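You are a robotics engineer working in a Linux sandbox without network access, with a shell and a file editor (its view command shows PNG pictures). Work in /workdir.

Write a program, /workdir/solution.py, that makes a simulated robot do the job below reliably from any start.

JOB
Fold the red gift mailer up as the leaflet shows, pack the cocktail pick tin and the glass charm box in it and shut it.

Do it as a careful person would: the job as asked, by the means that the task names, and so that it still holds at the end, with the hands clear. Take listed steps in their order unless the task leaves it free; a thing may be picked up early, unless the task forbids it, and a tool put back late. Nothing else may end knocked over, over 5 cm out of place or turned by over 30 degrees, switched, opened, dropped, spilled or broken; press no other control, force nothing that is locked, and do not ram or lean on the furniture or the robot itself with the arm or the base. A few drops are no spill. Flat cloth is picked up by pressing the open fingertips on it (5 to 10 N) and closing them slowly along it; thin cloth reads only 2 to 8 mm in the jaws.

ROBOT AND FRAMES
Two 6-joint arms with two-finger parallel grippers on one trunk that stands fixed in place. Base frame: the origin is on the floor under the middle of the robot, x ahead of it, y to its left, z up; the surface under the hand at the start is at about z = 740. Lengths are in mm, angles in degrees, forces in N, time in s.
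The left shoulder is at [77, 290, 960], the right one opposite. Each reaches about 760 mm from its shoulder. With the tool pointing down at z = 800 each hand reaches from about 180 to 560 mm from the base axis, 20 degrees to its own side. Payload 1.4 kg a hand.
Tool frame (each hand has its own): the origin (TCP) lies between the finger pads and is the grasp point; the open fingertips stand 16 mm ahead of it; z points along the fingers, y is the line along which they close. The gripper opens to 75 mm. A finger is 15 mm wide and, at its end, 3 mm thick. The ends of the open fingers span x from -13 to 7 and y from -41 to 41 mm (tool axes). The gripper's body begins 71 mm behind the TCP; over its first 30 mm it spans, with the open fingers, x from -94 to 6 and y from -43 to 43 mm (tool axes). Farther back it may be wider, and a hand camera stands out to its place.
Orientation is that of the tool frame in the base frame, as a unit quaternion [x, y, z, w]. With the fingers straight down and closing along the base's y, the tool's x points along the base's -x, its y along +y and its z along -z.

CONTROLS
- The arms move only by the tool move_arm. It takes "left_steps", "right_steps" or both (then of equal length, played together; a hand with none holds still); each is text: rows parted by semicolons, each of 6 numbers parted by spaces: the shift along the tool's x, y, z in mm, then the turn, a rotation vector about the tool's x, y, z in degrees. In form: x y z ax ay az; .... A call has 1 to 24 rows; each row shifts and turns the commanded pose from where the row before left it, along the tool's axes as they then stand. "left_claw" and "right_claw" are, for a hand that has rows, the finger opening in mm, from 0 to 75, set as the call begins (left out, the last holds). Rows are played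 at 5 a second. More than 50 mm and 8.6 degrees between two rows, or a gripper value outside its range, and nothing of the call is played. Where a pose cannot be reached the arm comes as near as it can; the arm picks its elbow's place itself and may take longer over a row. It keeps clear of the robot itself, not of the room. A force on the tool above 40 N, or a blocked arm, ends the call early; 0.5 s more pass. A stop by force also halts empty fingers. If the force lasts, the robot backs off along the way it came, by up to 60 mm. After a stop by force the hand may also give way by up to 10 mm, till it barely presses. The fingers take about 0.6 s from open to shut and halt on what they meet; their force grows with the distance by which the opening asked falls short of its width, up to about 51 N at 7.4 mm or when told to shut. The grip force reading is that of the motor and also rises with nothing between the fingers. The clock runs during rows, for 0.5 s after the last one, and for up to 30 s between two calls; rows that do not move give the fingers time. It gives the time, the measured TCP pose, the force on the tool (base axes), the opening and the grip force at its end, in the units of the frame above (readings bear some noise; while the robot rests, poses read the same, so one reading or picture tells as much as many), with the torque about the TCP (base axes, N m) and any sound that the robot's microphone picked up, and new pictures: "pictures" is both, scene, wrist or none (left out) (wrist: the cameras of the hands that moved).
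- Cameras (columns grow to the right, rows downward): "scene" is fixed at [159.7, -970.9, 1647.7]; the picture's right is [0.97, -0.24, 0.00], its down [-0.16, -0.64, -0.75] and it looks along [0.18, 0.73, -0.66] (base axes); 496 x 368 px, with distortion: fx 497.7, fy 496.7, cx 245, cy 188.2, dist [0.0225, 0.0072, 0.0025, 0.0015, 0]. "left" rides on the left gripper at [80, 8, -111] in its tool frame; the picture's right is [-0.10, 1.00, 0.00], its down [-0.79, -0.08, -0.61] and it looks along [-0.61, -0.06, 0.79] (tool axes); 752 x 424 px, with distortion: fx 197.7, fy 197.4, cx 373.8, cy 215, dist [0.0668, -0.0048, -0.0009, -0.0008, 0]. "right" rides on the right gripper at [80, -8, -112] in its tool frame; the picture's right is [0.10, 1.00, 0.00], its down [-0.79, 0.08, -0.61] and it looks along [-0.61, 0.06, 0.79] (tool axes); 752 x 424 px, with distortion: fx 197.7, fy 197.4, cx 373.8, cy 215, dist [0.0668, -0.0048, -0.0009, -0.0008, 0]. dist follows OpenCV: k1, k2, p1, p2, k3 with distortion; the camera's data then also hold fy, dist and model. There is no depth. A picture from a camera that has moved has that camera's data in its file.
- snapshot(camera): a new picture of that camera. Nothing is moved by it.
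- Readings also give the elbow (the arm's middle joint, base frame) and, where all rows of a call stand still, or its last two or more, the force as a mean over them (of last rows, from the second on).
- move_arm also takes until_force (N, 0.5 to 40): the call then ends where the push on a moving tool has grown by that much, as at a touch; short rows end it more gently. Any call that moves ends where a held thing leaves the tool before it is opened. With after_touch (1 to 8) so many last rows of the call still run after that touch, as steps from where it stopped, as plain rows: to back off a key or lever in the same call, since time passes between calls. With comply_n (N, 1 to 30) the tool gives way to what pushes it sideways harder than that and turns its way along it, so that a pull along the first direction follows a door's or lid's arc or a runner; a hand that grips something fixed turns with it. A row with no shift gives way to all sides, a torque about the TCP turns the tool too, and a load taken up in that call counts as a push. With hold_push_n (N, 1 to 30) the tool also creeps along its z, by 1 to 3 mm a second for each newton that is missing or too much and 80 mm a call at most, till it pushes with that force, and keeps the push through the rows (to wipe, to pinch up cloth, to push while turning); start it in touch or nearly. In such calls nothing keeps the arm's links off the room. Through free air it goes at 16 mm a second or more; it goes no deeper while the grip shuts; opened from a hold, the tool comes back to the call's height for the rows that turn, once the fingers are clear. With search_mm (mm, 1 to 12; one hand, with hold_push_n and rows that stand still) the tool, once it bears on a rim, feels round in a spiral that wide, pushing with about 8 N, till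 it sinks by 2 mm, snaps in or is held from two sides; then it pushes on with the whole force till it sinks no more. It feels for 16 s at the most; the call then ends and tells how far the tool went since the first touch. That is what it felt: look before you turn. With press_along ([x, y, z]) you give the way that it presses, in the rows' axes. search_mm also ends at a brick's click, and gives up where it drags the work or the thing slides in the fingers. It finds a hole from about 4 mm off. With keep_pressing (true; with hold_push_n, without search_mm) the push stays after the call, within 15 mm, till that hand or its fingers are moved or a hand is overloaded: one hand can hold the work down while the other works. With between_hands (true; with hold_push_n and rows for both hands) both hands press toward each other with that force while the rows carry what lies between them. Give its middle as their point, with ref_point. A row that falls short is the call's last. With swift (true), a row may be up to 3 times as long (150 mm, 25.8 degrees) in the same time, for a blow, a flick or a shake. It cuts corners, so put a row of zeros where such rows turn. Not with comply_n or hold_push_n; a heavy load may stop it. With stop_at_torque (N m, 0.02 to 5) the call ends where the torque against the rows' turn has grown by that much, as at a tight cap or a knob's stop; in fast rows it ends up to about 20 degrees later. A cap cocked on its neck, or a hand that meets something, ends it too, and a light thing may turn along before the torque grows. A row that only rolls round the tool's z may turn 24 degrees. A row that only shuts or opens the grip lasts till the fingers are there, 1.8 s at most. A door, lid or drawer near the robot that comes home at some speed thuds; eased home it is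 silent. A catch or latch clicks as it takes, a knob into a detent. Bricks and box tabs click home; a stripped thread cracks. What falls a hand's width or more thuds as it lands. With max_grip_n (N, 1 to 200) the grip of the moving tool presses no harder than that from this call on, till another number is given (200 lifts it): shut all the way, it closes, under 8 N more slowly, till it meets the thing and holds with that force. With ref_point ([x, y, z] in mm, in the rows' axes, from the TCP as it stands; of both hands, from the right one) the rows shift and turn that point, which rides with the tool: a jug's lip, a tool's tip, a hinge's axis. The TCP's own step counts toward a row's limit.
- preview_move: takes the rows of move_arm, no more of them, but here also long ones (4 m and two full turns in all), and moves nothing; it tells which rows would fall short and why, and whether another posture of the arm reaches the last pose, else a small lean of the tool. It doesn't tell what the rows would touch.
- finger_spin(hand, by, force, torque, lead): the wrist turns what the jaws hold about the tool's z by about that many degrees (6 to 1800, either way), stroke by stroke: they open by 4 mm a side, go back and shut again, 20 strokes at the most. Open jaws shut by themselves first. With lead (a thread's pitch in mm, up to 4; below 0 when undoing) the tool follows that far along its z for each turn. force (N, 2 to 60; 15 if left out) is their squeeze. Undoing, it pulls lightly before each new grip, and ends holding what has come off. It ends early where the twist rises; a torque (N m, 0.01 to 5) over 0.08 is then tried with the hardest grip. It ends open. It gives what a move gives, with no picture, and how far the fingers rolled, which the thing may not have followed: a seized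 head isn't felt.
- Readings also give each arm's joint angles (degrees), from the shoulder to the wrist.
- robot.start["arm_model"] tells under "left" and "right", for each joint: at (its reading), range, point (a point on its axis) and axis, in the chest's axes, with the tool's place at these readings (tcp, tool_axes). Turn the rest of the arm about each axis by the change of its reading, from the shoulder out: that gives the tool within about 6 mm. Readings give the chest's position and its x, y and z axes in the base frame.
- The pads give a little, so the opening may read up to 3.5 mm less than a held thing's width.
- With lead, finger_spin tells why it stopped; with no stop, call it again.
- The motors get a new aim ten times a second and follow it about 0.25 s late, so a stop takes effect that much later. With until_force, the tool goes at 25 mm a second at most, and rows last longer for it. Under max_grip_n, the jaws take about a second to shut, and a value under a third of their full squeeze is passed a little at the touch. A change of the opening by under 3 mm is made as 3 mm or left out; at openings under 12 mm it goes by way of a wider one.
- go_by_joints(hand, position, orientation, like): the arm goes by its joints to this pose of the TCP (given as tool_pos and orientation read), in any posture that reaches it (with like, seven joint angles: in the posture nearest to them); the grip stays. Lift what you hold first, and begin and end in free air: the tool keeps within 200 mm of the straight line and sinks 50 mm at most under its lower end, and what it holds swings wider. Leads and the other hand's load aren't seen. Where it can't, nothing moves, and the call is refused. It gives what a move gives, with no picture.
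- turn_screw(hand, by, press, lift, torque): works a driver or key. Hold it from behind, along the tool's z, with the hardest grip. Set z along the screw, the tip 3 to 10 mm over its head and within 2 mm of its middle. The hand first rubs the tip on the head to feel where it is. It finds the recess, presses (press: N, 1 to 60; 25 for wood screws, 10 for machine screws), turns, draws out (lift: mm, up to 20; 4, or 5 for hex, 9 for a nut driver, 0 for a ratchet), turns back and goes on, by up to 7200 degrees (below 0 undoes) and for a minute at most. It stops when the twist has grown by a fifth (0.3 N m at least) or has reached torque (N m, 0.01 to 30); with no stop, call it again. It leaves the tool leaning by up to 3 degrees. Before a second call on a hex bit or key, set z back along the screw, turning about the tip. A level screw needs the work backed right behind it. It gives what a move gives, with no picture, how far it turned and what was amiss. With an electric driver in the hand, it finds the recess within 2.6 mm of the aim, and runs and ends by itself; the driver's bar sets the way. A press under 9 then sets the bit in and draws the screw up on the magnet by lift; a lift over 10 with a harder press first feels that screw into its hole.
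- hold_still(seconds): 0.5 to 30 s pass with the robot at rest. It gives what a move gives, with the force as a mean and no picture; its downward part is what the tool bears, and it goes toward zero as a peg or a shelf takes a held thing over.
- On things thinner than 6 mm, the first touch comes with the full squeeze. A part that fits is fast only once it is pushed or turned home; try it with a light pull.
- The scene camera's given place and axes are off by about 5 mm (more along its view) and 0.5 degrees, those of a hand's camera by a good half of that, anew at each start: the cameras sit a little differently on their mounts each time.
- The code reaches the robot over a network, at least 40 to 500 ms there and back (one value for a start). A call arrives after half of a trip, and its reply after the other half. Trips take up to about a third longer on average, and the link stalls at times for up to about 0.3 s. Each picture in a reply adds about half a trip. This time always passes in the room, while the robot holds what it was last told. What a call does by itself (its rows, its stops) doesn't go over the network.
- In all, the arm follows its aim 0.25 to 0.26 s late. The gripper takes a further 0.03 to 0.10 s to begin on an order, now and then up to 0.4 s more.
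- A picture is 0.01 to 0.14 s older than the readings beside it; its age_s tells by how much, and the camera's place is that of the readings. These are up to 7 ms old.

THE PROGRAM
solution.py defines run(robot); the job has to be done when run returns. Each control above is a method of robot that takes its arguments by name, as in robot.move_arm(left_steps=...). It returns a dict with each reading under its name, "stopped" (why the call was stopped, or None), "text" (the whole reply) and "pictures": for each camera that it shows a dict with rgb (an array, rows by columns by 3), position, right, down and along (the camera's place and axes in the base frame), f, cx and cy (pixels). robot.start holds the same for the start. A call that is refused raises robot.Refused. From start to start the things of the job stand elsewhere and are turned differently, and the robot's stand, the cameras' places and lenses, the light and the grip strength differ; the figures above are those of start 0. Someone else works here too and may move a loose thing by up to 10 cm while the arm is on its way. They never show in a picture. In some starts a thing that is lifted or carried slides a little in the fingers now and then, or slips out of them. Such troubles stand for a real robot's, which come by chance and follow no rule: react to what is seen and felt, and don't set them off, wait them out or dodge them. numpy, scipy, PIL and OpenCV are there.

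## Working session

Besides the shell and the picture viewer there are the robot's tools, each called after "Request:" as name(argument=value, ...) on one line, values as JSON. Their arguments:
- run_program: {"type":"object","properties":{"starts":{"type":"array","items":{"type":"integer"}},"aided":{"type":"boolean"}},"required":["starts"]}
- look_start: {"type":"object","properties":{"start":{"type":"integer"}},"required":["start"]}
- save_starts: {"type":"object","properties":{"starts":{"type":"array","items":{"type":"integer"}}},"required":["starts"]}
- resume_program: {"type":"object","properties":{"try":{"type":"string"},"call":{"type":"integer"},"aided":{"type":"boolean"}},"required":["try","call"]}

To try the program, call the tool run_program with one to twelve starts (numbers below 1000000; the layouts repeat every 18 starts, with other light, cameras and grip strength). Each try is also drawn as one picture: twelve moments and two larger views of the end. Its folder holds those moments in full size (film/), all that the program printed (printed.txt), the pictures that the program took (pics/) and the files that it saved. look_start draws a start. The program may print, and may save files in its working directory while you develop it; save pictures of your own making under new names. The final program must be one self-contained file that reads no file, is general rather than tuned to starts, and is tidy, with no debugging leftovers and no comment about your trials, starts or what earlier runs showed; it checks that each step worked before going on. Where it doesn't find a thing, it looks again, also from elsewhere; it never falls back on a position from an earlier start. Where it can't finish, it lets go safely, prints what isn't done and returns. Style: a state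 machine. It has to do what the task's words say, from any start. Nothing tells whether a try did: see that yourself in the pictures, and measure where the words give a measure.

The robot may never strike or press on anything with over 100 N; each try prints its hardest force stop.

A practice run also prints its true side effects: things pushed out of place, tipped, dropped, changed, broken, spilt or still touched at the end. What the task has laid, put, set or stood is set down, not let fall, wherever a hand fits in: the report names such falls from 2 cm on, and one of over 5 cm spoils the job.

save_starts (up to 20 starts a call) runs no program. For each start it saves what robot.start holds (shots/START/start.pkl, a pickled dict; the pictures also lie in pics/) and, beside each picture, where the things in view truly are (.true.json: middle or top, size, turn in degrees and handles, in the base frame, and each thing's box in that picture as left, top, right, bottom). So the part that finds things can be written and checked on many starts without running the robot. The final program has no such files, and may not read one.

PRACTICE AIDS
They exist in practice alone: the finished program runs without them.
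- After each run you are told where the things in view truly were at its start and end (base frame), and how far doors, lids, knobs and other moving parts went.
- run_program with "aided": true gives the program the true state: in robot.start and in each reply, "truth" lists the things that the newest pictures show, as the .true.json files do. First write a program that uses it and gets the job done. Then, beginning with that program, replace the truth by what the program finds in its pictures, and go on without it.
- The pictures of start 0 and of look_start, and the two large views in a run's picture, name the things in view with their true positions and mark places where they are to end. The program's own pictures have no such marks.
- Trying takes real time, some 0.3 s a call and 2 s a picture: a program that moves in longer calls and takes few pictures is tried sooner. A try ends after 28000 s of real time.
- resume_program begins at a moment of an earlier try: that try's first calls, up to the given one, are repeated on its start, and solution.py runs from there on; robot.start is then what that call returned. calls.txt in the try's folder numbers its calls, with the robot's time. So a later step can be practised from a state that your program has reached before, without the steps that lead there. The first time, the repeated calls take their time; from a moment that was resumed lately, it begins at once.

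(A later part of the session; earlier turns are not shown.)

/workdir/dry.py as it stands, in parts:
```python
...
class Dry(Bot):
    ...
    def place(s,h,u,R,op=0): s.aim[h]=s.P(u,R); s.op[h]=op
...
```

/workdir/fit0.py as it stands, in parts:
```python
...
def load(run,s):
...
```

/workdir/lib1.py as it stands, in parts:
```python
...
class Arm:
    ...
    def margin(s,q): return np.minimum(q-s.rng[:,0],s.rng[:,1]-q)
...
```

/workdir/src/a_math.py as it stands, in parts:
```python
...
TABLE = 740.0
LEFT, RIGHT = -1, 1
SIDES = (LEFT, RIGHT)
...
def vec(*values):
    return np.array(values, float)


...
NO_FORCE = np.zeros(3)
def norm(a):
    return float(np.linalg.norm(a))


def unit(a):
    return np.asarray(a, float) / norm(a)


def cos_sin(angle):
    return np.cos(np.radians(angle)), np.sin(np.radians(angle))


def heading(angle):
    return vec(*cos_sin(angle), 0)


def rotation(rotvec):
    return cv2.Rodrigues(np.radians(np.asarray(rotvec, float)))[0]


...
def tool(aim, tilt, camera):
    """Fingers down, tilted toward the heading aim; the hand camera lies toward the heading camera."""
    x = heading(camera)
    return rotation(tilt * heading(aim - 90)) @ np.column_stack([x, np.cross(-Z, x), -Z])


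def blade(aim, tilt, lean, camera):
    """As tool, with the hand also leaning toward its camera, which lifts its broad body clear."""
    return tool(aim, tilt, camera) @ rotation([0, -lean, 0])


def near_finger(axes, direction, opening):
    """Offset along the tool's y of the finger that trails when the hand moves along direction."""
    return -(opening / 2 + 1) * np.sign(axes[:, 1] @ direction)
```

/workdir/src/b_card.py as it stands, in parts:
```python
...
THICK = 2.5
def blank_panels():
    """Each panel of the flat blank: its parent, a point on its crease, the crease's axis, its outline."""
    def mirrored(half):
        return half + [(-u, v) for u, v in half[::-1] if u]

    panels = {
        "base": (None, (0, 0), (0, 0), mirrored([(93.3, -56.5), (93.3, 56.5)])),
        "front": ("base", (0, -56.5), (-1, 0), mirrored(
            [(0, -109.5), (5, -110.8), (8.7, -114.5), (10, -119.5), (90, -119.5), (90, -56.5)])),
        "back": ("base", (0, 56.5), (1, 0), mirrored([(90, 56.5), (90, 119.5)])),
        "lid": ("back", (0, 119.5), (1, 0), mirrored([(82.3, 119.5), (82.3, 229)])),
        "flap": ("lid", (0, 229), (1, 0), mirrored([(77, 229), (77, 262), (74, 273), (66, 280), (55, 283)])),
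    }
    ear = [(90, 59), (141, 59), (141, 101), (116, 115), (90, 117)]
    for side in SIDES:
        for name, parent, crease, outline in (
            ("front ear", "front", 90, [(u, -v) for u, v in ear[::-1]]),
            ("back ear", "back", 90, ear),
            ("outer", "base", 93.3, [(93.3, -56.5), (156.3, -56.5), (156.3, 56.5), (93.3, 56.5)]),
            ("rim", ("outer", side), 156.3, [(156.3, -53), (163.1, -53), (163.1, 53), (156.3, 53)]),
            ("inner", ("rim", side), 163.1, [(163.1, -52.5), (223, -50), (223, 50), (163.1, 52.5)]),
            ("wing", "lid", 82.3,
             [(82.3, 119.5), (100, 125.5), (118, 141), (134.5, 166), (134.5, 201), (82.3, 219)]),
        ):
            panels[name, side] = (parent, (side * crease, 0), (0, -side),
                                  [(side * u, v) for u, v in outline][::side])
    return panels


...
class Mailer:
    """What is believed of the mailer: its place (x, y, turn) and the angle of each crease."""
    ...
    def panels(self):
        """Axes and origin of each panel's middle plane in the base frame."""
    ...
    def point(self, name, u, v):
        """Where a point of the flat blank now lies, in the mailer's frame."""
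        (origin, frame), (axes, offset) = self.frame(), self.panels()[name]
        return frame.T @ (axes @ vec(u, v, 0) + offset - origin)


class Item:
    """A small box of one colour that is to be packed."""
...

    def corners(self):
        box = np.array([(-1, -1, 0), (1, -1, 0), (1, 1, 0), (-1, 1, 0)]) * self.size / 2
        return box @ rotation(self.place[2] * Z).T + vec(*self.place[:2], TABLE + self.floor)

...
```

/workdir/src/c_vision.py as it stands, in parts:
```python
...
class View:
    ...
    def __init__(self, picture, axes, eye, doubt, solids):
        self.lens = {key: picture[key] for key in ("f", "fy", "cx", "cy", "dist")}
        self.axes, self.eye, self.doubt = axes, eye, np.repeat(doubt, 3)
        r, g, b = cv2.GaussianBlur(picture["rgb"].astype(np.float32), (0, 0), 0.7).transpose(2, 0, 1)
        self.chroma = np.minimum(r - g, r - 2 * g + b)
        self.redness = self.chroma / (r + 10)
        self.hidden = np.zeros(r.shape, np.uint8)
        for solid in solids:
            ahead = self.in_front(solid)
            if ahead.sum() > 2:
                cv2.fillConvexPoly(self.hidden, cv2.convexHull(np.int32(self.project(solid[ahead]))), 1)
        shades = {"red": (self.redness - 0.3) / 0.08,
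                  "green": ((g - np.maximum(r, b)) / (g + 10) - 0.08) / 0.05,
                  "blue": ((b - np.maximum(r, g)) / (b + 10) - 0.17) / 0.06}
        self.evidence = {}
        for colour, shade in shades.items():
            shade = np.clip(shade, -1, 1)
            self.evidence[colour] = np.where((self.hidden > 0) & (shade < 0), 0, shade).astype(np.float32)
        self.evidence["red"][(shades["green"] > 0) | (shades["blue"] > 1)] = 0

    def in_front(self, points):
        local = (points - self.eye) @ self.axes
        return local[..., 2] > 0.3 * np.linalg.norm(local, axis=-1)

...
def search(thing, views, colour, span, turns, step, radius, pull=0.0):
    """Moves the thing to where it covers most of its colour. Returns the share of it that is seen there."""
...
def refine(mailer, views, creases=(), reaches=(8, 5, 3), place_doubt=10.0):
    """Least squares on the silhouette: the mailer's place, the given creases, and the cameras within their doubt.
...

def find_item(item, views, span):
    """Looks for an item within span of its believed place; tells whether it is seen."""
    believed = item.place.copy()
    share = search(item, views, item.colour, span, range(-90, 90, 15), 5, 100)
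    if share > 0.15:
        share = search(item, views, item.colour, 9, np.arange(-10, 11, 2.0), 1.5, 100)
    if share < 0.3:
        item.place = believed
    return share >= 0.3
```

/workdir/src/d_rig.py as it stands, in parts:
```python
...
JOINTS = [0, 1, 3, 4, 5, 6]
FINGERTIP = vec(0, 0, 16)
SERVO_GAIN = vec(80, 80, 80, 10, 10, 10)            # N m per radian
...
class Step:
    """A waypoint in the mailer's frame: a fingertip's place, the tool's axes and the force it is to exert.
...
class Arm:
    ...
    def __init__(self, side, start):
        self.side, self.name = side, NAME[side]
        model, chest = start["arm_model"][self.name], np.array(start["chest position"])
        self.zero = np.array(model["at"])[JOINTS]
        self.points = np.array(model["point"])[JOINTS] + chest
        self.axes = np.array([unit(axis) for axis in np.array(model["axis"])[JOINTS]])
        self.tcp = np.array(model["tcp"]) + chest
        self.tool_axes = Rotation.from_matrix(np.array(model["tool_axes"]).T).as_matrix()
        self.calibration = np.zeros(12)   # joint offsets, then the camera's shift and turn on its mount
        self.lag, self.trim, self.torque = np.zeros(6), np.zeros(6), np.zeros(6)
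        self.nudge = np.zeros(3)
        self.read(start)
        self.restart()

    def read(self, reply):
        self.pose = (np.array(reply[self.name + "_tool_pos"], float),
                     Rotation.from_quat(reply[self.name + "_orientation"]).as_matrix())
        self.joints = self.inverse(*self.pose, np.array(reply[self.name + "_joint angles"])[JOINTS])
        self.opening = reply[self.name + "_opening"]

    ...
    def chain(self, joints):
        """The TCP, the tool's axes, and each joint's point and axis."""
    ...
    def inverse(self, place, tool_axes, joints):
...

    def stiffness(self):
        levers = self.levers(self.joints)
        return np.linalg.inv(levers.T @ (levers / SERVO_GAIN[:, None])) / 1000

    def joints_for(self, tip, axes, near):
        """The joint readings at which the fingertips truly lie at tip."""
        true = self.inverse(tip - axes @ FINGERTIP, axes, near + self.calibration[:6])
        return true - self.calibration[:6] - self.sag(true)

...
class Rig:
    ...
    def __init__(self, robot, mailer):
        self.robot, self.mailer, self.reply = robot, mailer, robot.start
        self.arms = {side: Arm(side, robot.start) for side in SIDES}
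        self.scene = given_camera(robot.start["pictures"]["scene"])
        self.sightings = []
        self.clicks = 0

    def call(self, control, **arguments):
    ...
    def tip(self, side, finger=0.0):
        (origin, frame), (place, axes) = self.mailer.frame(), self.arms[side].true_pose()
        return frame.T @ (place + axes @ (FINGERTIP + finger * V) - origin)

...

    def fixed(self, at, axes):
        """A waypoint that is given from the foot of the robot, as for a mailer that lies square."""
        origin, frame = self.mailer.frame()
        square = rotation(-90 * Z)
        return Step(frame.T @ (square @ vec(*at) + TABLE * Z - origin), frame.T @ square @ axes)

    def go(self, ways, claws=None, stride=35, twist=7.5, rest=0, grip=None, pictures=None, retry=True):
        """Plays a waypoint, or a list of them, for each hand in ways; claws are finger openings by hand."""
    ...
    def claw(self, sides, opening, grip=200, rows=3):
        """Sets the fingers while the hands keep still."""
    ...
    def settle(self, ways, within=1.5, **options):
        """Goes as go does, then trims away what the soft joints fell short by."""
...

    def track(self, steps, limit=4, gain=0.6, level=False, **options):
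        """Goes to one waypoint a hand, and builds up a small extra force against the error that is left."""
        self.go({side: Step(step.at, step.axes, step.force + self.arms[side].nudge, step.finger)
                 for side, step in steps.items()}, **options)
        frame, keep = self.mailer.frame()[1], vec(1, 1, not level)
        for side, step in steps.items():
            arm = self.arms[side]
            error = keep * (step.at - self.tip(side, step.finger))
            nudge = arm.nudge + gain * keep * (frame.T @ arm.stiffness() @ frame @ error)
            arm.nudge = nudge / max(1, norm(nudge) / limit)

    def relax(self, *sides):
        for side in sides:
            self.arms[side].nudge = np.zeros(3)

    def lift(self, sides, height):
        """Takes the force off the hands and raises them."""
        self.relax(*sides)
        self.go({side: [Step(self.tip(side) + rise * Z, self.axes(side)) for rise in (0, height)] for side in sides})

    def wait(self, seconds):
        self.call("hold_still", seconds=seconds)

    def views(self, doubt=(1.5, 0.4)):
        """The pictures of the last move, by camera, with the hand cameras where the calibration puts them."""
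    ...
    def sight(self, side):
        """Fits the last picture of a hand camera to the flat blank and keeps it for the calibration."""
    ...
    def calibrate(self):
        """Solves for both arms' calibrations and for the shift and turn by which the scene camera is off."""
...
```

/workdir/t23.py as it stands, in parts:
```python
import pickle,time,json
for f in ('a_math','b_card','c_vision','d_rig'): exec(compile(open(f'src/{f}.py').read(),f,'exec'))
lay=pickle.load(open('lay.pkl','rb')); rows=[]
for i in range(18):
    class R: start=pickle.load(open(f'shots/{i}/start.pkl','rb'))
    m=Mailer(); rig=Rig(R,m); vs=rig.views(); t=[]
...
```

View /workdir/v/a.png

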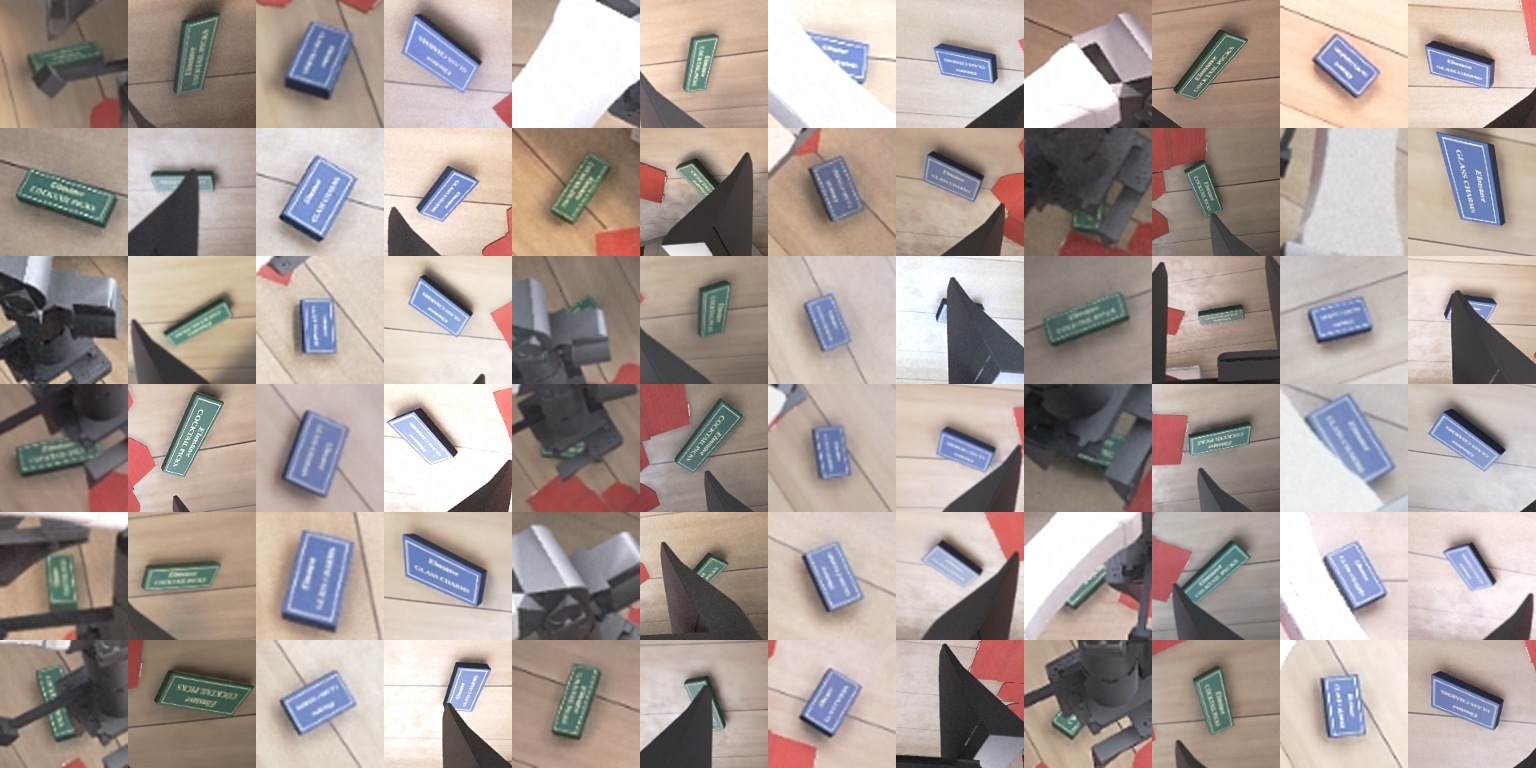

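```bash
cd /workdir; python3 - <<'E'
s=open('src/c_vision.py').read()
a=s.index('        shades = {"red"'); b=s.index('    def in_front')
s=s[:a]+'''        self.evidence = {"red": np.clip((self.redness - 0.3) / 0.08, -1, 1)}
        for colour, shade in (("green", (g - np.maximum(r, b) - 1) / (g + 10) / 0.04),
                              ("blue", ((b - np.maximum(r, g)) / (b + 10) - 0.1) / 0.06)):
            shade = cv2.morphologyEx(shade, cv2.MORPH_CLOSE, np.ones((5, 5)))
            self.evidence[colour] = np.clip(shade, -0.1, 1)
            self.evidence["red"][shade > 1] = 0
        for shade in self.evidence.values():
            shade[(self.hidden > 0) & (shade < 0)] = 0

'''+s[b:]
a=s.index('def find_item')
s=s[:a]+'''def find_item(item, views, span):
    """Looks for an item within span of its believed place; tells whether it is seen."""
    believed = item.place.copy()
    search(item, views, item.colour, span, range(-90, 90, 15), 5, 100)
    share = search(item, views, item.colour, 9, np.arange(-10, 11, 2.0), 1.5, 100)
    if share < 0.45:
        item.place = believed
    return share >= 0.45

'''
open('src/c_vision.py','w').write(s)
s=open('src/b_card.py').read()
a=s.index('    def corners(self)')
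s=s[:a]+'''    def top(self):
        corners = np.array([(-1, -1, 2), (1, -1, 2), (1, 1, 2), (-1, 1, 2)]) * self.size / 2
        return corners @ rotation(self.place[2] * Z).T + vec(*self.place[:2], TABLE + self.floor)

    def outlines(self, eye):
        return [self.top()]

'''
open('src/b_card.py','w').write(s)
E
cat > t22.py <<'E'
import pickle,time,json
for f in ('a_math','b_card','c_vision','d_rig'): exec(compile(open(f'src/{f}.py').read(),f,'exec'))
np.set_printoptions(precision=1,suppress=True,linewidth=200)
class DEV:
    sighted=staticmethod(lambda *a:None); log=staticmethod(lambda *a:None)
lay=pickle.load(open('lay.pkl','rb'))
for i in range(18):
    class R: start=pickle.load(open(f'shots/{i}/start.pkl','rb'))
    t=time.time(); m=Mailer(); rig=Rig(R,m); vs=rig.views(); sc=vs['scene']; sh=search(m,list(vs.values()),'red',300,range(-180,180,8),6,300); p0=m.place.copy()
    sc.doubt=np.repeat((6,.5),3); f,_=refine(m,[sc],reaches=(10,6,4,3),place_doubt=50); e0=m.place-lay[i][:3]
    rig.scene=sc.axes,sc.eye
    rig.sight(LEFT); rig.sight(RIGHT); rig.calibrate(); vs=rig.views()
    o=''
    for it,T in ((Item('tin','green',(115,42,18)),lay[i][3]),(Item('box','blue',(85,52,20)),lay[i][4])):
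        ok=find_item(it,list(vs.values()),600); e=it.place-T; e[2]=(e[2]+90)%180-90; o+=f' {ok:d}{e} {search(it,list(vs.values()),it.colour,1,[0],1.5,100):.2f}'
    print(i,f'{sh:.2f} {f:.2f}',e0,m.place-lay[i][:3],o,f'{time.time()-t:.1f}s')
E
python3 t22.py
```

```text
0 0.81 1.00 [-2.2 -9.8 -0. ] [ 4.4 -1.3  0.5]  1[ 0.5 -9.   1. ] 0.96 1[ 3. -3.  2.] 0.97 0.8s
1 0.82 0.97 [5.5 2.7 0.6] [-7.4  0.2  0.8]  1[-16.5   2.   -5. ] 0.83 1[-7. -1.  2.] 0.91 0.9s
2 0.78 1.00 [-7.5 -1.8  0. ] [-0.2  1.   1.2]  1[-25.   6.  -5.] 0.77 1[3. 2. 5.] 0.91 0.7s
3 0.88 1.00 [-3.8 -0.9  0. ] [-2.5 -3.5 -0.4]  1[ -5.5 -10.    2. ] 0.95 1[-9.5 -0.5 -2. ] 0.96 0.9s
4 0.75 0.99 [3.9 0.5 0.5] [5.7 1.4 0.6]  1[ 0.5 -3.5  1. ] 0.92 1[-1.5  2.   0. ] 0.80 0.8s
5 0.91 1.00 [ 0.5 -6.4  0.4] [-5.8 -0.1 -0. ]  1[-6.5 -3.   1. ] 0.93 1[-6.5 -5.   3. ] 0.76 0.9s
6 0.73 1.00 [-10.8  -3.2  -0.2] [ 4.7 -2.8  0.5]  1[-8. -9.  0.] 0.96 1[ 5. -3.  2.] 0.89 0.8s
7 0.85 1.00 [-11.1  -1.2  -0.5] [ 2.4 -1.6 -0.5]  1[14.  9. 11.] 0.58 1[-4. -3.  3.] 0.88 0.8s
8 0.87 1.00 [-3.4  4.8  0.1] [ 4.1  0.6 -0. ]  1[-4.  1. -2.] 0.76 1[-1.   6.5  3. ] 0.97 0.8s
9 0.72 1.00 [-11.4  -2.4   0.4] [ 6.3 -2.4 -0.4]  1[ 4. -8.  0.] 0.87 1[-1.5 -2.  -2. ] 0.91 0.8s
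10 0.76 1.00 [-8.9 -2.4  0.2] [ 0.1 -1.8  0.2]  1[-8. -2. -1.] 0.89 1[-6. -5. -2.] 0.89 0.8s
11 0.76 1.00 [ 4.2 -4.2  0.3] [ 1.2 -1.4 -0. ]  1[-3.5  5.  -1. ] 0.88 1[-1.5  5.  -1. ] 0.95 0.8s
12 0.80 1.00 [-5.6 -5.4  0.1] [-6.9  0.1  0.2]  1[-9.5 -7.  -1. ] 0.95 1[-12.5  -7.    2. ] 0.83 0.9s
13 0.84 0.99 [-4.9 -1.1 -0.1] [-5.2  3.7  0.5]  1[-17.   6.   6.] 0.84 1[-8.5  7.   0. ] 0.85 0.8s
14 0.85 1.00 [-12.6  -8.3  -0.8] [-6.9  0.9 -0.5]  1[-15.5  -3.   -2. ] 0.92 1[-15.5  -3.   10. ] 0.87 0.9s
15 0.89 1.00 [-10.1  -0.4   0.5] [-1.5 -3.4  0.3]  1[-1.  0. -1.] 0.85 1[-6.  1. -1.] 0.90 0.7s
16 0.89 1.00 [ 1.5  5.1 -0.3] [-3.8  4.   0.7]  1[-13.5  -1.   -1. ] 0.91 1[-5.  8.  2.] 0.92 0.9s
17 0.83 1.00 [-8.7  0.2  0.1] [ 0.8  1.  -0.1]  1[-0.5  0.   1. ] 0.91 1[-5. -2.  1.] 0.89 0.8s
```

```bash
cd /workdir; python3 - <<'E'
s=open('src/d_rig.py').read()
a=s.index('    def track(self'); b=s.index('    def relax')
s=s[:a]+'''    def track(self, steps, limit=4, gain=0.6, level=False, **options):
        """Goes to one waypoint a hand, and builds up a small extra force against the error that is left."""
        self.go({side: Step(step.at, step.axes, step.force + self.arms[side].nudge, step.finger)
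                 for side, step in steps.items()}, **options)
        keep = vec(1, 1, not level)
        for side, step in steps.items():
            error = keep * (step.at - self.tip(side, step.finger))
            nudge = self.arms[side].nudge + gain * keep * (self.stiffness(side) @ error)
            self.arms[side].nudge = nudge / max(1, norm(nudge) / limit)

    def stiffness(self, side):
        frame, levers = self.mailer.frame()[1], self.arms[side].levers(self.arms[side].joints)
        return frame.T @ np.linalg.inv(levers.T @ (levers / SERVO_GAIN[:, None])) @ frame / 1000

'''+s[b:]
a=s.index('    def stiffness(self):'); b=s.index('    def joints_for')
s=s[:a]+'''    def margin(self, tip, axes):
        """How far the joints stay from their stops (degrees) with the fingertips at tip; negative out of reach."""
        joints = self.inverse(tip - axes @ FINGERTIP, axes, self.zero)
        place, reached = self.chain(joints)[:2]
        miss = norm(place + reached @ FINGERTIP - tip)
        return -miss if miss > 1 else min((joints - self.range[:, 0]).min(), (self.range[:, 1] - joints).min())

'''+s[b:]
s=s.replace('''        self.zero = np.array(model["at"])[JOINTS]
''','''        self.zero, self.range = np.array(model["at"])[JOINTS], np.array(model["range"])[JOINTS]
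''')
s=s.replace('''        self.sightings = []
        self.clicks = 0
''','''        self.sightings, self.clicks = [], 0
''')
s=s.replace('''    def fixed(self, at, axes):
        """A waypoint that is given from the foot of the robot, as for a mailer that lies square."""
        origin, frame = self.mailer.frame()
        square = rotation(-90 * Z)
        return Step(frame.T @ (square @ vec(*at) + TABLE * Z - origin), frame.T @ square @ axes)
''','''    def fixed(self, x, y, height, axes, force=NO_FORCE):
        """A waypoint that is given in the base frame, with its height over the table."""
        origin, frame = self.mailer.frame()
        return Step(frame.T @ (vec(x, y, TABLE + height) - origin), frame.T @ axes, force)
''')
open('src/d_rig.py','w').write(s)
s=open('src/a_math.py').read()
s=s.replace('''def rotation(rotvec):
    return cv2.Rodrigues(np.radians(np.asarray(rotvec, float)))[0]
''','''def inward(side):
    return 90 + 90 * side


def outward(side):
    return 90 - 90 * side


def both(value):
    return dict.fromkeys(SIDES, value)


def rotation(vector):
    return cv2.Rodrigues(np.radians(np.asarray(vector, float)))[0]
''')
s=s.replace('''def near_finger(axes, direction, opening):
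    """Offset along the tool's y of the finger that trails when the hand moves along direction."""
    return -(opening / 2 + 1) * np.sign(axes[:, 1] @ direction)
''','''def finger_toward(axes, direction, opening):
    """Offset along the tool's y of the open finger that lies toward direction."""
    return (opening / 2 + 1) * np.sign(axes[:, 1] @ direction)
''')
open('src/a_math.py','w').write(s)
s=open('src/b_card.py').read()
s=s.replace('"base": (None, (0, 0), (0, 0), mirrored','"base": (None, (0, 56.5), (-1, 0), mirrored')
open('src/b_card.py','w').write(s)
E
cat > src/e_hands.py <<'E'
# ----------------------------------------------------------- the hand work

LID_HINGE = vec(0, 57, 64.25)


def front_point(u, angle, height):
    """A point of the front wall, which stands at angle."""
    cos, sin = cos_sin(angle)
    return vec(u, -56.5 - height * cos, THICK / 2 + height * sin)


def ear_point(side, end, wall, angle, radius, height, behind):
    """A point just behind an ear of the front (end -1) or back (end 1) wall, and the way that it folds."""
    (wall_cos, wall_sin), (cos, sin) = cos_sin(wall), cos_sin(angle)
    up, inside = vec(0, end * wall_cos, wall_sin), vec(0, -end * wall_sin, wall_cos)
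    radial, onward = side * U * cos + inside * sin, inside * cos - side * U * sin
    return vec(side * 90, end * 56.5, THICK / 2) + height * up + radius * radial - behind * onward, onward


def lid_point(lid, along, u=0.0, above=0.0):
    cos, sin = cos_sin(lid)
    return LID_HINGE + vec(u, above * cos - along * sin, above * sin + along * cos)


def flap_point(lid, flap, along, u=0.0, above=0.0):
    return lid_point(lid, 109.5) + lid_point(lid + flap, along, u, above) - LID_HINGE


class Hands(Rig):
    """The folds, one method each. They begin and end with the hands in free air."""

    def stand_by(self, shift=0.0):
        """Takes both hands out to the sides and takes pictures from there."""
        x, y = np.clip(self.mailer.place[0] - 30, 290, 370), 0.6 * self.mailer.place[1]
        self.go({side: self.fixed(x + shift / 2, y - side * (245 + shift), 150 + abs(shift),
                                  tool(90 * side, 35, 180 + side * 20)) for side in SIDES},
                claws=both(75), rest=2, grip=200, pictures="both")

    def withdraw(self):
        """Lets go of the card and draws both hands out of the mailer."""
        self.relax(*SIDES)
        self.go({side: Step(self.tip(side), self.axes(side)) for side in SIDES}, grip=200, rest=3,
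                claws={side: min(75, arm.opening + 20) for side, arm in self.arms.items()})
        ways = {}
        for side in SIDES:
            axes = self.axes(side)
            u, v, z = self.tip(side) - 40 * axes[:, 2]
            ways[side] = [Step((u, v, z), axes), Step((u, v, max(z, 95)), axes),
                          Step((side * max(side * u, 200), v, max(z, 120)), axes)]
        self.go(ways, stride=20)

    def pin(self, side, u, v, axes, force):
        """Holds the card down on the table with the fingertips; returns the waypoint that does so."""
        self.settle({side: Step((u, v, 14), axes)}, within=2)
        self.go({side: Step((u, v, 4), axes, -3 * Z)}, stride=6)
        self.go({side: Step(self.tip(side), axes, -force * Z)})
        return Step(self.tip(side), axes, -force * Z)

    def swing(self, side, centre, radius, angles, axes, push, start=V, squeeze=0.0, most=9.0, finger=0.0, give=0.5):
        """Carries a fingertip round a crease, pushing the harder the more it lags. Returns the last push."""
        stretch = 0.0
        for angle in angles:
            cos, sin = cos_sin(angle)
            radial, onward = start * cos + Z * sin, Z * cos - start * sin
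            self.go({side: Step(centre + (radius + stretch) * radial, axes, push * onward - squeeze * radial, finger)},
                    stride=12)
            reached = self.tip(side, finger) - centre
            push = np.clip(push - 0.7 * (onward @ self.stiffness(side) @ onward) * (reached @ onward), -2, most)
            stretch = np.clip(give * (reached @ radial - radius), -12, 12)
        return push

    def slide(self, sides, goal, down):
        """Takes the mailer to goal with the hands that are on it."""
        spots, axes = {side: self.tip(side) for side in sides}, {side: self.axes(side) for side in sides}
        start, way = self.mailer.place, goal - self.mailer.place
        count = int(max(norm(way[:2]) / 25, abs(way[2]) / 7)) + 1
        for index in range(1, count + 6):
            self.mailer.place = start + way * min(1, index / count)
            lag = {side: (spots[side] - self.tip(side)) * (1, 1, 0) for side in sides}
            if index > count and max(map(norm, lag.values())) < 4:
                break
            self.track({side: Step(spots[side], axes[side], down * (0.4 * lag[side] / max(4, norm(lag[side])) - Z))
                        for side in sides}, gain=0.8, level=True, stride=12)
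        self.relax(*sides)

    def drag(self, goal):
        """Slides the blank by pressing on its flat side panels."""
        axes = {side: blade(0, 0, 22, outward(side)) for side in SIDES}
        choices = (-25, 10, 40, 85) if self.mailer.angle["back"] < 12 else (-25, 10)
        spots = {}
        for side in SIDES:
            def off_middle(v):
                return max(abs(place[0] + (rotation(place[2] * Z) @ (side * 128, v, 0))[0] - 370)
                           for place in (self.mailer.place, goal))
            v = min(choices, key=off_middle)
            spots[side] = vec(side * (140 if v < 56 else 118), v, 0)
        self.go({side: [Step(spots[side] + (side * 45, -10, 90), axes[side]), Step(spots[side] + 28 * Z, axes[side])]
                 for side in SIDES}, claws=both(0))
        self.go({side: Step(spots[side] + 5 * Z, axes[side], -2 * Z) for side in SIDES}, stride=8)
        self.go({side: Step(self.tip(side), axes[side], -9 * Z) for side in SIDES})
        self.slide(SIDES, goal, 9)
        self.go({side: [Step(self.tip(side) + rise, axes[side]) for rise in (0, 25 * Z, (side * 60, -10, 90))]
                 for side in SIDES})

    def tow(self, goal):
        """Slides the mailer by its front wall."""
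        side = LEFT if self.mailer.place[1] > 0 else RIGHT
        self.pinch_front_wall(side, 30)
        self.slide([side], goal, 4)
        self.release_front_wall(side)

    def tour(self, side):
        """Sights the flat blank with one hand's camera from postures like those of the work."""
        for at, axes in (((side * 60, 125, 100), tool(90, 10, 270 + side * 20)),
                         ((side * 20, 145, 70), tool(90 + side * 80, 25, 270 + side * 80)),
                         ((side * 10, 105, 80), tool(90 - side * 40, 15, 270 - side * 30)),
                         ((side * 60, 85, 60), tool(90, 30, 270))):
            self.go({side: Step(at, axes)}, rest=1, pictures="wrist")
            self.sight(side)
        self.go({side: Step((side * 230, 40, 140), tool(inward(side), 20, 270 + side * 20))})

    def flick_up_lid(self):
        """Catches the left wing's far edge on a finger pad, flicks it up, then lifts the lid from below."""
        holder, pusher, toward = blade(90, 0, 35, 0), blade(289, 10, 20, 199), heading(289)
        finger, edge = finger_toward(pusher, -toward, 60), vec(-100, 213, 0)

        def at_edge(gap, height, force=NO_FORCE):
            return Step(edge - gap * toward + height * Z, pusher, force, finger)

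        self.go({RIGHT: [Step((80, 15, 90), holder), Step((-10, 15, 35), holder)],
                 LEFT: [Step((-170, 150, 110), pusher), at_edge(13, 40)]}, claws={RIGHT: 50, LEFT: 60})
        self.pin(RIGHT, -10, 15, holder, 26)
        if self.mailer.angle["back"] + self.mailer.angle["lid"] / 2 < 6:
            self.settle({LEFT: at_edge(13, 8.5)})
            self.go({LEFT: at_edge(13, 3.5, -6 * Z)}, stride=3, rest=1)
            level = self.tip(LEFT, finger)[2]
            self.go({LEFT: [at_edge(10, level, -3 * Z), at_edge(3, level, 2 * toward - 3 * Z)]
                     + [at_edge(0, level, force * toward - 3 * Z) for force in np.arange(2, 6.1, 0.7)]}, stride=1.5)
            self.go({LEFT: at_edge(0, level, 6 * toward - Z)})
            centre = edge + toward * ((self.tip(LEFT, finger) - edge) @ toward) + vec(0, -156.5, level)
            arc = []
            for angle in range(5, 56, 5):
                cos, sin = cos_sin(angle)
                squeeze, push = np.interp(angle, (35, 60), (6, 3)), np.interp(angle, (0, 25), (1.5, 3))
                arc.append(Step(centre + 156.5 * vec(0, cos, sin), pusher,
                                push * vec(0, -sin, cos) + squeeze * vec(toward[0], -cos, -sin), finger))
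            self.go({LEFT: arc}, stride=14)
            self.go({LEFT: [Step(at, pusher, finger=finger)
                            for at in (self.tip(LEFT, finger) + (0, 20, 10), (-150, 205, 125), (-112, 232, 45))]})
        self.go({LEFT: Step((-106, 228, 9), pusher, finger=finger)}, stride=20)
        centre = vec(-104, 56.5, -10)
        self.swing(LEFT, centre, 156, (8, 14, 20, 26, 32, 40, 48, 56, 64, 72, 80), pusher, 1.5,
                   squeeze=1.5, finger=finger)
        self.go({LEFT: [Step(centre + 152 * vec(0, *cos_sin(angle)), pusher, finger=finger)
                        for angle in (70, 56, 42, 28)]}, stride=12)
        self.go({LEFT: [Step(at, pusher, finger=finger) for at in ((-125, 210, 110), (-200, 150, 125))]})
        self.lift([RIGHT], 30)
        self.go({RIGHT: Step((140, 0, 100), holder)})

    def crease_back_wall(self):
        """Bends the back wall far past upright, so that it springs back to about upright."""
        holder, pusher, wall = blade(0, 0, 35, 180), tool(180, 45, -20), self.mailer.angle["back"]
        centre = vec(94, 62, -18)
        behind = centre + vec(2, 0, 0) + 156 * vec(0, *cos_sin(wall + 3))
        self.go({LEFT: Step((-198, 10, 35), holder),
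                 RIGHT: [Step(at, pusher) for at in ((200, 60, 100), behind + (80, 10, 5), behind + (0, 14, -6))]},
                claws={LEFT: 50, RIGHT: 0})
        self.pin(LEFT, -198, 10, holder, 20)
        push = 0.5
        for angle in np.arange(90, wall + 9, -13)[::-1]:
            push = self.swing(RIGHT, centre, 154, [angle], pusher, push, squeeze=np.interp(angle, (50, 80), (2, 0)))
        push = self.swing(RIGHT, vec(94, 60, 0), 136, (102, 114, 125), pusher, push)
        for u, radius in ((80, 120), (65, 100), (55, 80)):
            push = self.swing(RIGHT, vec(u, 60, 2), radius, [125], pusher, 1.15 * push, squeeze=1)
        self.swing(RIGHT, vec(55, 58, 4), 76, (132, 139), pusher, push, most=3)
        self.go({RIGHT: Step((55, 3, 56), pusher, vec(0, -3.8, -4.6))}, stride=5)
        self.wait(25)
        self.go({RIGHT: [Step(at, pusher) for at in ((55, 14, 66), (70, 45, 85), (80, 85, 85), (190, 85, 130))]},
                stride=20)
        self.lift([LEFT], 60)

    def rock_back(self):
        """Pushes the standing lid back until the front of the blank rises from the table."""
        rocker, pincher = blade(90, 33, 15, 180), blade(90, 30, 15, 0)
        near = min(40, self.mailer.point("lid", 0, 220)[1] - 22)
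        self.go({LEFT: [Step((-120, -30, 140), rocker), Step((-40, near, 165), rocker)],
                 RIGHT: [Step((130, -100, 120), pincher), Step((42, -125, 135), pincher)]},
                claws={LEFT: 0, RIGHT: 60})
        self.go({LEFT: [Step((-40, v, z), rocker) for v, z in ((62, 163), (100, 146), (122, 130), (143, 104))]},
                stride=7, rest=1, pictures="both")

    def raise_front_wall(self):
        """Pinches the raised front wall and stands it up while the blank sinks back onto the table."""
        rocker, pincher = self.axes(LEFT), self.axes(RIGHT)
        grasp = self.mailer.point("front", 42, -92.5) + 20 * tool(90, 30, 0)[:, 2]
        self.go({RIGHT: Step(grasp - 55 * tool(90, 30, 0)[:, 2], pincher)})
        self.settle({RIGHT: Step(grasp, pincher)}, stride=12)
        self.claw([RIGHT], 26)
        self.go({LEFT: [Step(at, rocker) for at in ((-45, 100, 150), (-70, 45, 170), (-170, -10, 160))]}, stride=12)
        self.mailer.angle["base"] = 0
        self.claw([RIGHT], 0, grip=30, rows=6)
        for tilt, height, force in ((20, 14, 3), (8, 4, 6), (-3, 0, 9), (15, 0, 5), (32, 0, 2)):
            self.go({RIGHT: Step(front_point(42, 90 - tilt, 19) + (height - 1) * Z, blade(90, tilt, 15, 0),
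                                 -force * Z)}, stride=5, twist=4)
        self.claw([RIGHT], 44)
        self.go({RIGHT: [Step(at, self.axes(RIGHT)) for at in ((55, -105, 75), (150, -90, 120))]}, stride=15)

    def crease_front_wall(self):
        """Bends the front wall far past upright, so that it springs back to about upright."""
        holder, pusher, wall = blade(90, 4, 28, 180), blade(90, 28, 27, 0), min(self.mailer.angle["front"], 85)
        finger, centre = finger_toward(pusher, -V, 44), vec(36, -56.5, 2)

        def around(angle, radius=50, force=NO_FORCE):
            return Step(centre + radius * vec(0, *cos_sin(180 - angle)), pusher, force, finger)

        outside = around(wall - 20)
        self.go({LEFT: [Step((-110, 10, 110), holder), Step((-30, 28, 40), holder)],
                 RIGHT: Step(outside.at - 60 * pusher[:, 2], pusher, finger=finger)}, claws={LEFT: 0, RIGHT: 44})
        self.go({RIGHT: outside}, stride=10)
        pin, push = self.pin(LEFT, -30, 32, holder, 22), 2.0
        for angle in (60, 80, 100, 115, 128, 138):
            if angle > wall:
                self.go({LEFT: Step(pin.at, holder, pin.force - 0.3 * push * cos_sin(angle)[1] * V)})
                push = self.swing(RIGHT, centre, 50, [angle], pusher, push, -V, 1.5, 8, finger)
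        self.go({RIGHT: around(140, force=vec(0, 5.4, -7.2))}, stride=5)
        self.wait(24)
        self.go({RIGHT: [around(angle, 52) for angle in (125, 100, 75, 62)]}, stride=10)
        self.go({RIGHT: [Step(at, pusher, finger=finger) for at in ((66, -115, 100), (160, -100, 125))]})
        self.lift([LEFT], 25)
        self.go({LEFT: [Step(at, holder) for at in ((-70, 10, 100), (-160, -10, 120))]})

    def fold_back_ear(self, side):
        """Pushes a back ear in from behind with the shut fingers, while the other hand pins the base."""
        holder, poker = blade(90, 11, 30, outward(-side)), tool(inward(side), 45, 270)

        def ear(angle, radius=44, height=14, behind=6, wall=80):
            return ear_point(side, 1, wall, angle, radius, height, behind)

        def paddle(angle):
            return blade(90, np.interp(angle, (30, 110), (16, 21)), np.interp(angle, (30, 110), (42, 28)),
                         outward(side))

        self.go({-side: [Step((-side * 150, -4, 110), holder), Step((-side * 55, 1, 60), holder)],
                 side: [Step((side * 205, 75, 70), poker), Step(ear(-20, 52, 16)[0], poker)]}, claws=both(0))
        self.pin(-side, -side * 40, 6, holder, 22)
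        self.settle({side: Step(ear(-14)[0], poker)}, within=2)
        self.go({side: [Step(at, poker, 1.5 * onward) for at, onward in map(ear, (10, 30, 48, 64))]}, stride=8)
        self.go({side: [Step((side * u, v, z), axes) for u, v, z, axes in (
            (150, 42, 18, poker), (185, 40, 25, poker), (185, 40, 25, paddle(0)), (155, 52, 16, paddle(0)),
            (137, 51, 16, paddle(0)))]}, stride=20)
        for angle in (40, 65, 90, 115, 135, 148):
            at, onward = ear(angle, 40, 16, wall=80 if angle < 100 else 74)
            self.go({side: Step(at, paddle(angle), 1.5 * onward)}, stride=8)
        self.go({side: [Step(ear(angle, 42, 18)[0], paddle(angle)) for angle in (125, 100, 75)]
                 + [Step((side * 150, 10, 60), paddle(75)), Step((side * 200, -10, 110), paddle(75))]}, stride=12)
        self.lift([-side], 90)

    def fold_front_ear(self, side):
        """Pinches a front ear from above and turns it in, while the other hand pins the far side panel."""
        holder, wall = blade(90, 5, 25, outward(-side)), self.mailer.angle["front"]

        def grasp(angle, height=36, turn=None):
            axes = rotation((90 - wall) * U) @ tool(0, 0, -90 - side * (90 - (angle if turn is None else turn)))
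            return Step(ear_point(side, -1, wall, angle, 33, height, 0)[0], axes)

        start = max(5, self.mailer.angle["front ear", side])
        aside = Step((side * 165, -30, 105), grasp(110).axes)
        self.go({-side: [Step((-side * 200, -5, 100), holder), Step((-side * 175, -5, 40), holder)],
                 side: [aside, grasp(start, 78, max(30, start))]}, claws={-side: 40, side: 36})
        self.pin(-side, -side * 160, -5, holder, 18)
        self.settle({side: grasp(start, 64, max(30, start))}, within=2)
        self.go({side: grasp(start, turn=max(30, start))}, stride=8)
        self.go({side: grasp(max(30, start))}, claws={side: 0}, stride=4, rest=3, grip=15)
        self.go({side: [grasp(angle) for angle in range(40, 151, 10) if angle > start]}, stride=8)
        self.wait(4)
        self.go({side: [grasp(angle) for angle in np.linspace(150, 88, 7)]}, stride=8)
        self.claw([side], 24)
        self.go({side: [grasp(88, 78), aside]}, stride=12)
        self.lift([-side], 90)

    def pinch_front_wall(self, side, u=52):
        """Takes the front wall between the fingers; returns where."""
        wall = self.mailer.angle["front"]
        axes = blade(90, 90 - wall, 24, outward(side))
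        self.go({side: [Step((side * 150, -55, 125), axes), Step(front_point(side * (u + 22), wall, 100), axes)]},
                claws={side: 36})
        self.settle({side: Step(front_point(side * (u + 12), wall, 72), axes)}, within=2)
        self.go({side: Step(front_point(side * u, wall, 36), axes)}, stride=9)
        self.claw([side], 0, grip=30, rows=5)
        return self.tip(side)

    def hold_by_front_wall(self, side, grasp):
        """Stands the pinched front wall upright and presses the mailer down by it."""
        axes = blade(90, 0, 24, outward(side))
        self.go({side: Step((grasp[0], -56.5, grasp[2]), axes, -3 * Z)}, stride=6)
        self.go({side: Step((grasp[0], -56.5, self.tip(side)[2]), axes, -16 * Z)})

    def release_front_wall(self, side):
        at, axes = self.tip(side), self.axes(side)
        self.go({side: Step(at, axes)})
        self.claw([side], 24)
        self.go({side: [Step(at + (side * 15, 0, 45), axes), Step((side * 150, -55, 125), axes)]}, stride=15)

    def push_back_wall(self, side, angles):
        """Sweeps a fingertip round the back wall's crease, at the height of a wing."""
        axes = tool(inward(side), 45, 270 + 70 * side)

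        def around(u, angle):
            return Step(vec(side * u, 60, 0) + 136 * vec(0, *cos_sin(angle)), axes)

        self.go({side: [Step((side * 215, 0, 125), axes), around(195, angles[0]), around(102, angles[0])]},
                claws={side: 0})
        self.go({side: [around(102, angle) for angle in angles[1:]]}, stride=10)
        self.go({side: [around(195, angles[-1]), Step((side * 225, 0, 130), axes)]}, stride=20)

    def outer_wall_step(self, side, angle, opening, radius=None, push=1.2):
        """The outer finger's pad against the underside of a side panel that stands at angle."""
        cos, sin = cos_sin(angle)
        axes = blade(inward(side), np.interp(angle, (30, 90), (45, 30)), np.interp(angle, (30, 80), (10, 24)), 270)
        radial, onward = vec(side * cos, 0, sin), vec(-side * sin, 0, cos)
        at = vec(side * 93.3, np.interp(angle, (0, 50), (-22, 0)), THICK / 2) - 3 * onward
        return Step(at + (radius or np.interp(angle, (15, 90), (114, 104))) * radial, axes, push * onward,
                    finger_toward(axes, -side * U, opening))

    def reach_under_side(self, side):
        """Raises the mailer's front by its wall and puts a fingertip under a side panel."""
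        grasp, axes = self.pinch_front_wall(-side), blade(inward(side), 45, 10, 270)
        self.go({side: [Step((side * 215, -20, 110), blade(inward(side), 30, 10, 270)),
                        Step((side * 245, -25, 30), axes)]}, claws={side: 0})
        self.go({-side: Step(grasp + (0, 9, 38), blade(90, -4, 24, outward(-side)))}, stride=8)
        self.settle({side: Step((side * 240, -25, 10), axes)}, within=2)
        self.go({side: Step((side * 210, -25, 8), axes)}, stride=8)
        self.go({-side: Step((grasp[0], -56.5, grasp[2]), blade(90, 0, 24, outward(-side)), -3 * Z),
                 side: Step((side * 207, -22, 16), axes)}, stride=6)
        self.hold_by_front_wall(-side, grasp)

    def crease_outer_wall(self, side):
        """Bends a side panel up so far that it springs back to a slope with room for a finger below."""
        self.go({side: [self.outer_wall_step(side, angle, 0) for angle in (15, 30, 45, 60)]}, stride=12)
        self.go({side: [self.outer_wall_step(side, angle, 0, radius, 0)
                        for angle, radius in ((45, 110), (30, 112), (17, 116), (17, 160))]
                 + [Step((side * 255, -25, 110), self.outer_wall_step(side, 30, 0).axes)]}, stride=15)
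        self.release_front_wall(-side)

    def roll_inner_wall(self, side):
        """Stands the outer wall up, rolls the inner one over the ears and pinches both together."""
        slope = self.mailer.angle["outer", side]
        under = max(9, slope - 10)
        self.go({side: [Step((side * 255, -25, 110), self.outer_wall_step(side, 30, 0).axes),
                        self.outer_wall_step(side, under, 0, 160, 0)]}, claws={side: 0})
        self.go({side: self.outer_wall_step(side, under, 0, 110, 0)}, stride=12)
        for angle, opening in ((30, 0), (50, 20), (70, 44), (90, 66)):
            if angle > slope:
                self.go({side: self.outer_wall_step(side, angle, opening)}, claws={side: opening}, stride=12)
        for angle, radius, tilt, opening in ((110, 39, 30, 66), (130, 38, 28, 66), (150, 38, 25, 66),
                                             (170, 38, 22, 66), (190, 39, 19, 62), (205, 42, 16, 54),
                                             (220, 46, 13, 46), (235, 51, 9, 38), (250, 55, 5, 29)):
            cos, sin = cos_sin(angle)
            axes, onward = blade(inward(side), tilt, 24, 270), vec(-side * sin, 0, cos)
            at = vec(side * (np.interp(angle, (90, 200), (92, 87.5)) + radius * cos), 0, 66 + radius * sin) - 3 * onward
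            self.track({side: Step(at, axes, 2 * (onward if angle < 180 else cos * Z),
                                   finger_toward(axes, -side * U, opening))},
                       claws={side: opening}, stride=6, rest=1)
        self.relax(side)
        upright = blade(inward(side), 0, 24, 270)
        self.go({side: Step((side * 89, 0, 13), blade(inward(side), 2, 24, 270))}, claws={side: 0},
                stride=3, rest=6, grip=200)
        through = self.arms[side].opening < 13
        self.claw([side], 30 if through else 60)
        self.go({side: [Step((side * 90, -20, 80), upright), Step((side * 170, -30, 115), upright)]}, stride=12)
        return through

    def press_rim(self, side):
        """Presses a rolled side wall down until its tabs click into the base."""
        axes, clicks = blade(90, 12, 5, outward(side)), self.clicks
        self.go({side: Step((side * 95, -8, 98), axes)}, claws={side: 0})
        self.settle({side: Step((side * 87, -8, 76), axes)})
        self.go({side: Step((side * 87, -8, 66), axes, -3 * Z)}, stride=5)
        for force in (8, 14, 22):
            if self.clicks > clicks + 1 or self.tip(side)[2] < 60:
                break
            self.go({side: Step(self.tip(side), axes, -force * Z)}, rest=2)
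        self.lift([side], 40)
        self.go({side: Step((side * 190, -20, 125), axes)})

    def crack_flap(self):
        """Pinches the upright tuck flap and works its crease."""
        lid = self.mailer.angle["back"] + self.mailer.angle["lid"] - 90

        def grasp(flap, along=26, force=NO_FORCE):
            return Step(flap_point(lid, flap, along, along + 14), blade(90, lid + flap, 45, 0), force)

        aside = Step((180, 20, 210), grasp(5).axes)
        self.go({RIGHT: [aside, Step(grasp(0, 75).at, aside.axes)]}, claws={RIGHT: 44})
        self.settle({RIGHT: grasp(0)}, within=2, stride=15)
        self.claw([RIGHT], 0, grip=25, rows=6)
        self.go({RIGHT: [grasp(flap, force=vec(0, 1.2 * (flap > 15), -5)) for flap in np.linspace(10, 52, 5)]
                 + [grasp(flap, force=-5 * Z) for flap in np.linspace(42, 2, 4)] + [grasp(2)]}, stride=8)
        self.claw([RIGHT], 44)
        self.go({RIGHT: [Step(grasp(7, 70).at, grasp(2).axes), aside]}, stride=20)

    def tuck_wings(self):
        """Folds both wings in, lowers the lid by them till they enter the box, and pushes it on by the flap."""
        start = self.mailer.angle["back"] + self.mailer.angle["lid"] - 90

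        def grasp(side, wing, lid, back=0.0, out=0.0, force=NO_FORCE):
            turn = rotation(lid * U) @ rotation(-side * wing * Z)
            axes = turn @ blade(0, 0, 36 - lid / 8, outward(side))
            at = lid_point(lid, 70, side * 82.3) + 38 * side * turn[:, 0] - back * axes[:, 2]
            return Step(at + out * vec(side, 0, 1 / 3), axes, force)

        bent = {side: self.mailer.angle["wing", side] for side in SIDES}
        self.go({side: [Step((side * 230, -10, 180), grasp(side, bent[side], start).axes),
                        grasp(side, bent[side], start, 50)] for side in SIDES}, claws=both(36))
        self.go({side: grasp(side, bent[side], start) for side in SIDES}, stride=10)
        self.claw(SIDES, 0, grip=25, rows=7)
        self.go({side: [grasp(side, wing, start, force=-3 * Z) for wing in np.linspace(bent[side], 89, 10)[1:]]
                 + [grasp(side, 89, lid, force=-5 * Z) for lid in np.linspace(start, 44, 10)[1:]]
                 for side in SIDES}, stride=8)
        pusher, top = blade(90, 15, 22, 0), flap_point(44, 3, 24, 12, 2)
        self.go({RIGHT: grasp(RIGHT, 89, 44)})
        self.claw([RIGHT], 20)
        self.go({RIGHT: [grasp(RIGHT, 89, 44, 28), grasp(RIGHT, 89, 44, 28, 30),
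                         Step((150, -20, 110), blade(90, 55, 10, -20)), Step((140, -30, 190), blade(90, 20, 20, 0)),
                         Step(top + (50, 0, 40), pusher)]}, stride=25)
        self.go({RIGHT: [Step(top + 25 * Z, pusher), Step(top + 2 * Z, pusher)]}, claws={RIGHT: 0}, stride=12)
        self.go({LEFT: grasp(LEFT, 89, 44)})
        self.claw([LEFT], 20)
        self.go({LEFT: [grasp(LEFT, 89, 44, 26), grasp(LEFT, 89, 44, 26, 30),
                        Step((-150, -15, 110), blade(90, 55, 10, 200)), Step((-190, 20, 135), blade(90, -8, 30, 180))]},
                stride=25)
        self.go({RIGHT: [Step(flap_point(lid, 14, 24, 12, 3), pusher, -1.5 * Z) for lid in range(46, 77, 6)]}, stride=8)
        self.go({RIGHT: [Step(flap_point(lid, 12, 26, 12, 3), pusher) for lid in (66, 56, 46)]
                 + [Step((40, -105, 180), pusher), Step((170, -70, 175), pusher)]}, stride=12)

    def tuck_flap(self):
        """With one hand as a stop behind the box, curls the flap under and steers it in behind the front wall."""
        lid, bent = self.mailer.angle["back"] + self.mailer.angle["lid"] - 90, self.mailer.angle["flap"]
        stop = Step((6, 66, 48), blade(90, -7, 48, 180))

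        def backstop(force):
            return Step(stop.at, stop.axes, -force[1] * V)

        def at_edge(flap, ahead=0.0, force=NO_FORCE, tilt=None):
            now = np.interp(flap, (20, 80), (lid, 50))
            shape = flap if tilt is None else tilt
            axes = blade(90, np.interp(shape, (35, 96), (-2, 14)), np.interp(shape, (35, 96), (42, 36)), 0)
            return Step(flap_point(now, flap, 54, -8) + (0, ahead - 8, -16), axes, force)

        first = at_edge(bent, -14)
        self.go({LEFT: [Step(at, stop.axes) for at in ((-160, 85, 125), (-40, 82, 90), stop.at + 8 * V)],
                 RIGHT: [Step(first.at + (130, 0, 30), first.axes), first]}, claws=both(0), stride=20)
        self.go({LEFT: stop, RIGHT: at_edge(bent)}, stride=4, rest=1)
        for flap, strength in ((32, 3), (46, 5), (60, 5), (76, 4), (94, 3.5)):
            if flap > bent + 5:
                force = strength * unit(LID_HINGE - flap_point(lid, flap, 54))
                self.track({LEFT: backstop(force), RIGHT: at_edge(flap, max(0, flap - 35) / 10, force)}, 3, stride=5)
        self.relax(*SIDES)
        self.go({LEFT: stop, RIGHT: [at_edge(80), at_edge(60, tilt=70), at_edge(45, -15, tilt=70)]}, stride=10)
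        pad = blade(90, 27, 30, 0)
        finger = finger_toward(pad, -V, 44)
        self.go({RIGHT: [Step((0, -112, 150), self.axes(RIGHT)), Step((5, -95, 175), pad)]}, stride=20)
        self.go({RIGHT: [Step(at, pad, finger=finger) for at in ((5, -70, 172), flap_point(45, 48, 30, 4, 10))]},
                claws={RIGHT: 46}, stride=15)
        for lid, flap, along, strength in ((45, 62, 30, 2), (45, 80, 30, 3.5), (47, 97, 30, 4.5), (52, 113, 30, 4.5),
                                           (57, 113, 30, 4.5), (62, 112, 30, 4.5), (68, 108, 28, 4.5)):
            at = flap_point(lid, flap, along, 4, 1.5)
            force = strength * unit(LID_HINGE + 4 * U - at) - 2.5 * (lid > 55) * Z
            self.track({LEFT: backstop(0.8 * force), RIGHT: Step(at, pad, force, finger)}, stride=5)
        self.relax(*SIDES)
        rear = finger_toward(pad, V, 74)
        self.go({LEFT: stop, RIGHT: Step(self.tip(RIGHT, -finger), pad, -2 * Z, rear)}, claws={RIGHT: 75},
                stride=6, rest=2)
        self.go({LEFT: [Step(at, stop.axes) for at in ((0, 78, 80), (-170, 60, 135))]}, stride=20)
        self.push_lid_home(74)

    def push_lid_home(self, first):
        """Lowers the lid with the rear fingertip of the open right hand and presses it shut."""
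        axes = blade(90, 10, 25, 0)
        rear = finger_toward(axes, V, 74)
        self.go({RIGHT: [Step(lid_point(lid, 74, 4, 3), axes, -5 * Z, rear) for lid in np.linspace(first, 89, 3)]},
                stride=6, rest=1)
        if 62 < self.tip(RIGHT, rear)[2] < 74:
            for force in (10, 18):
                self.go({RIGHT: Step(self.tip(RIGHT), axes, -force * Z)}, rest=2)
        self.lift([RIGHT], 70)
E
```

```text
(no output)
```

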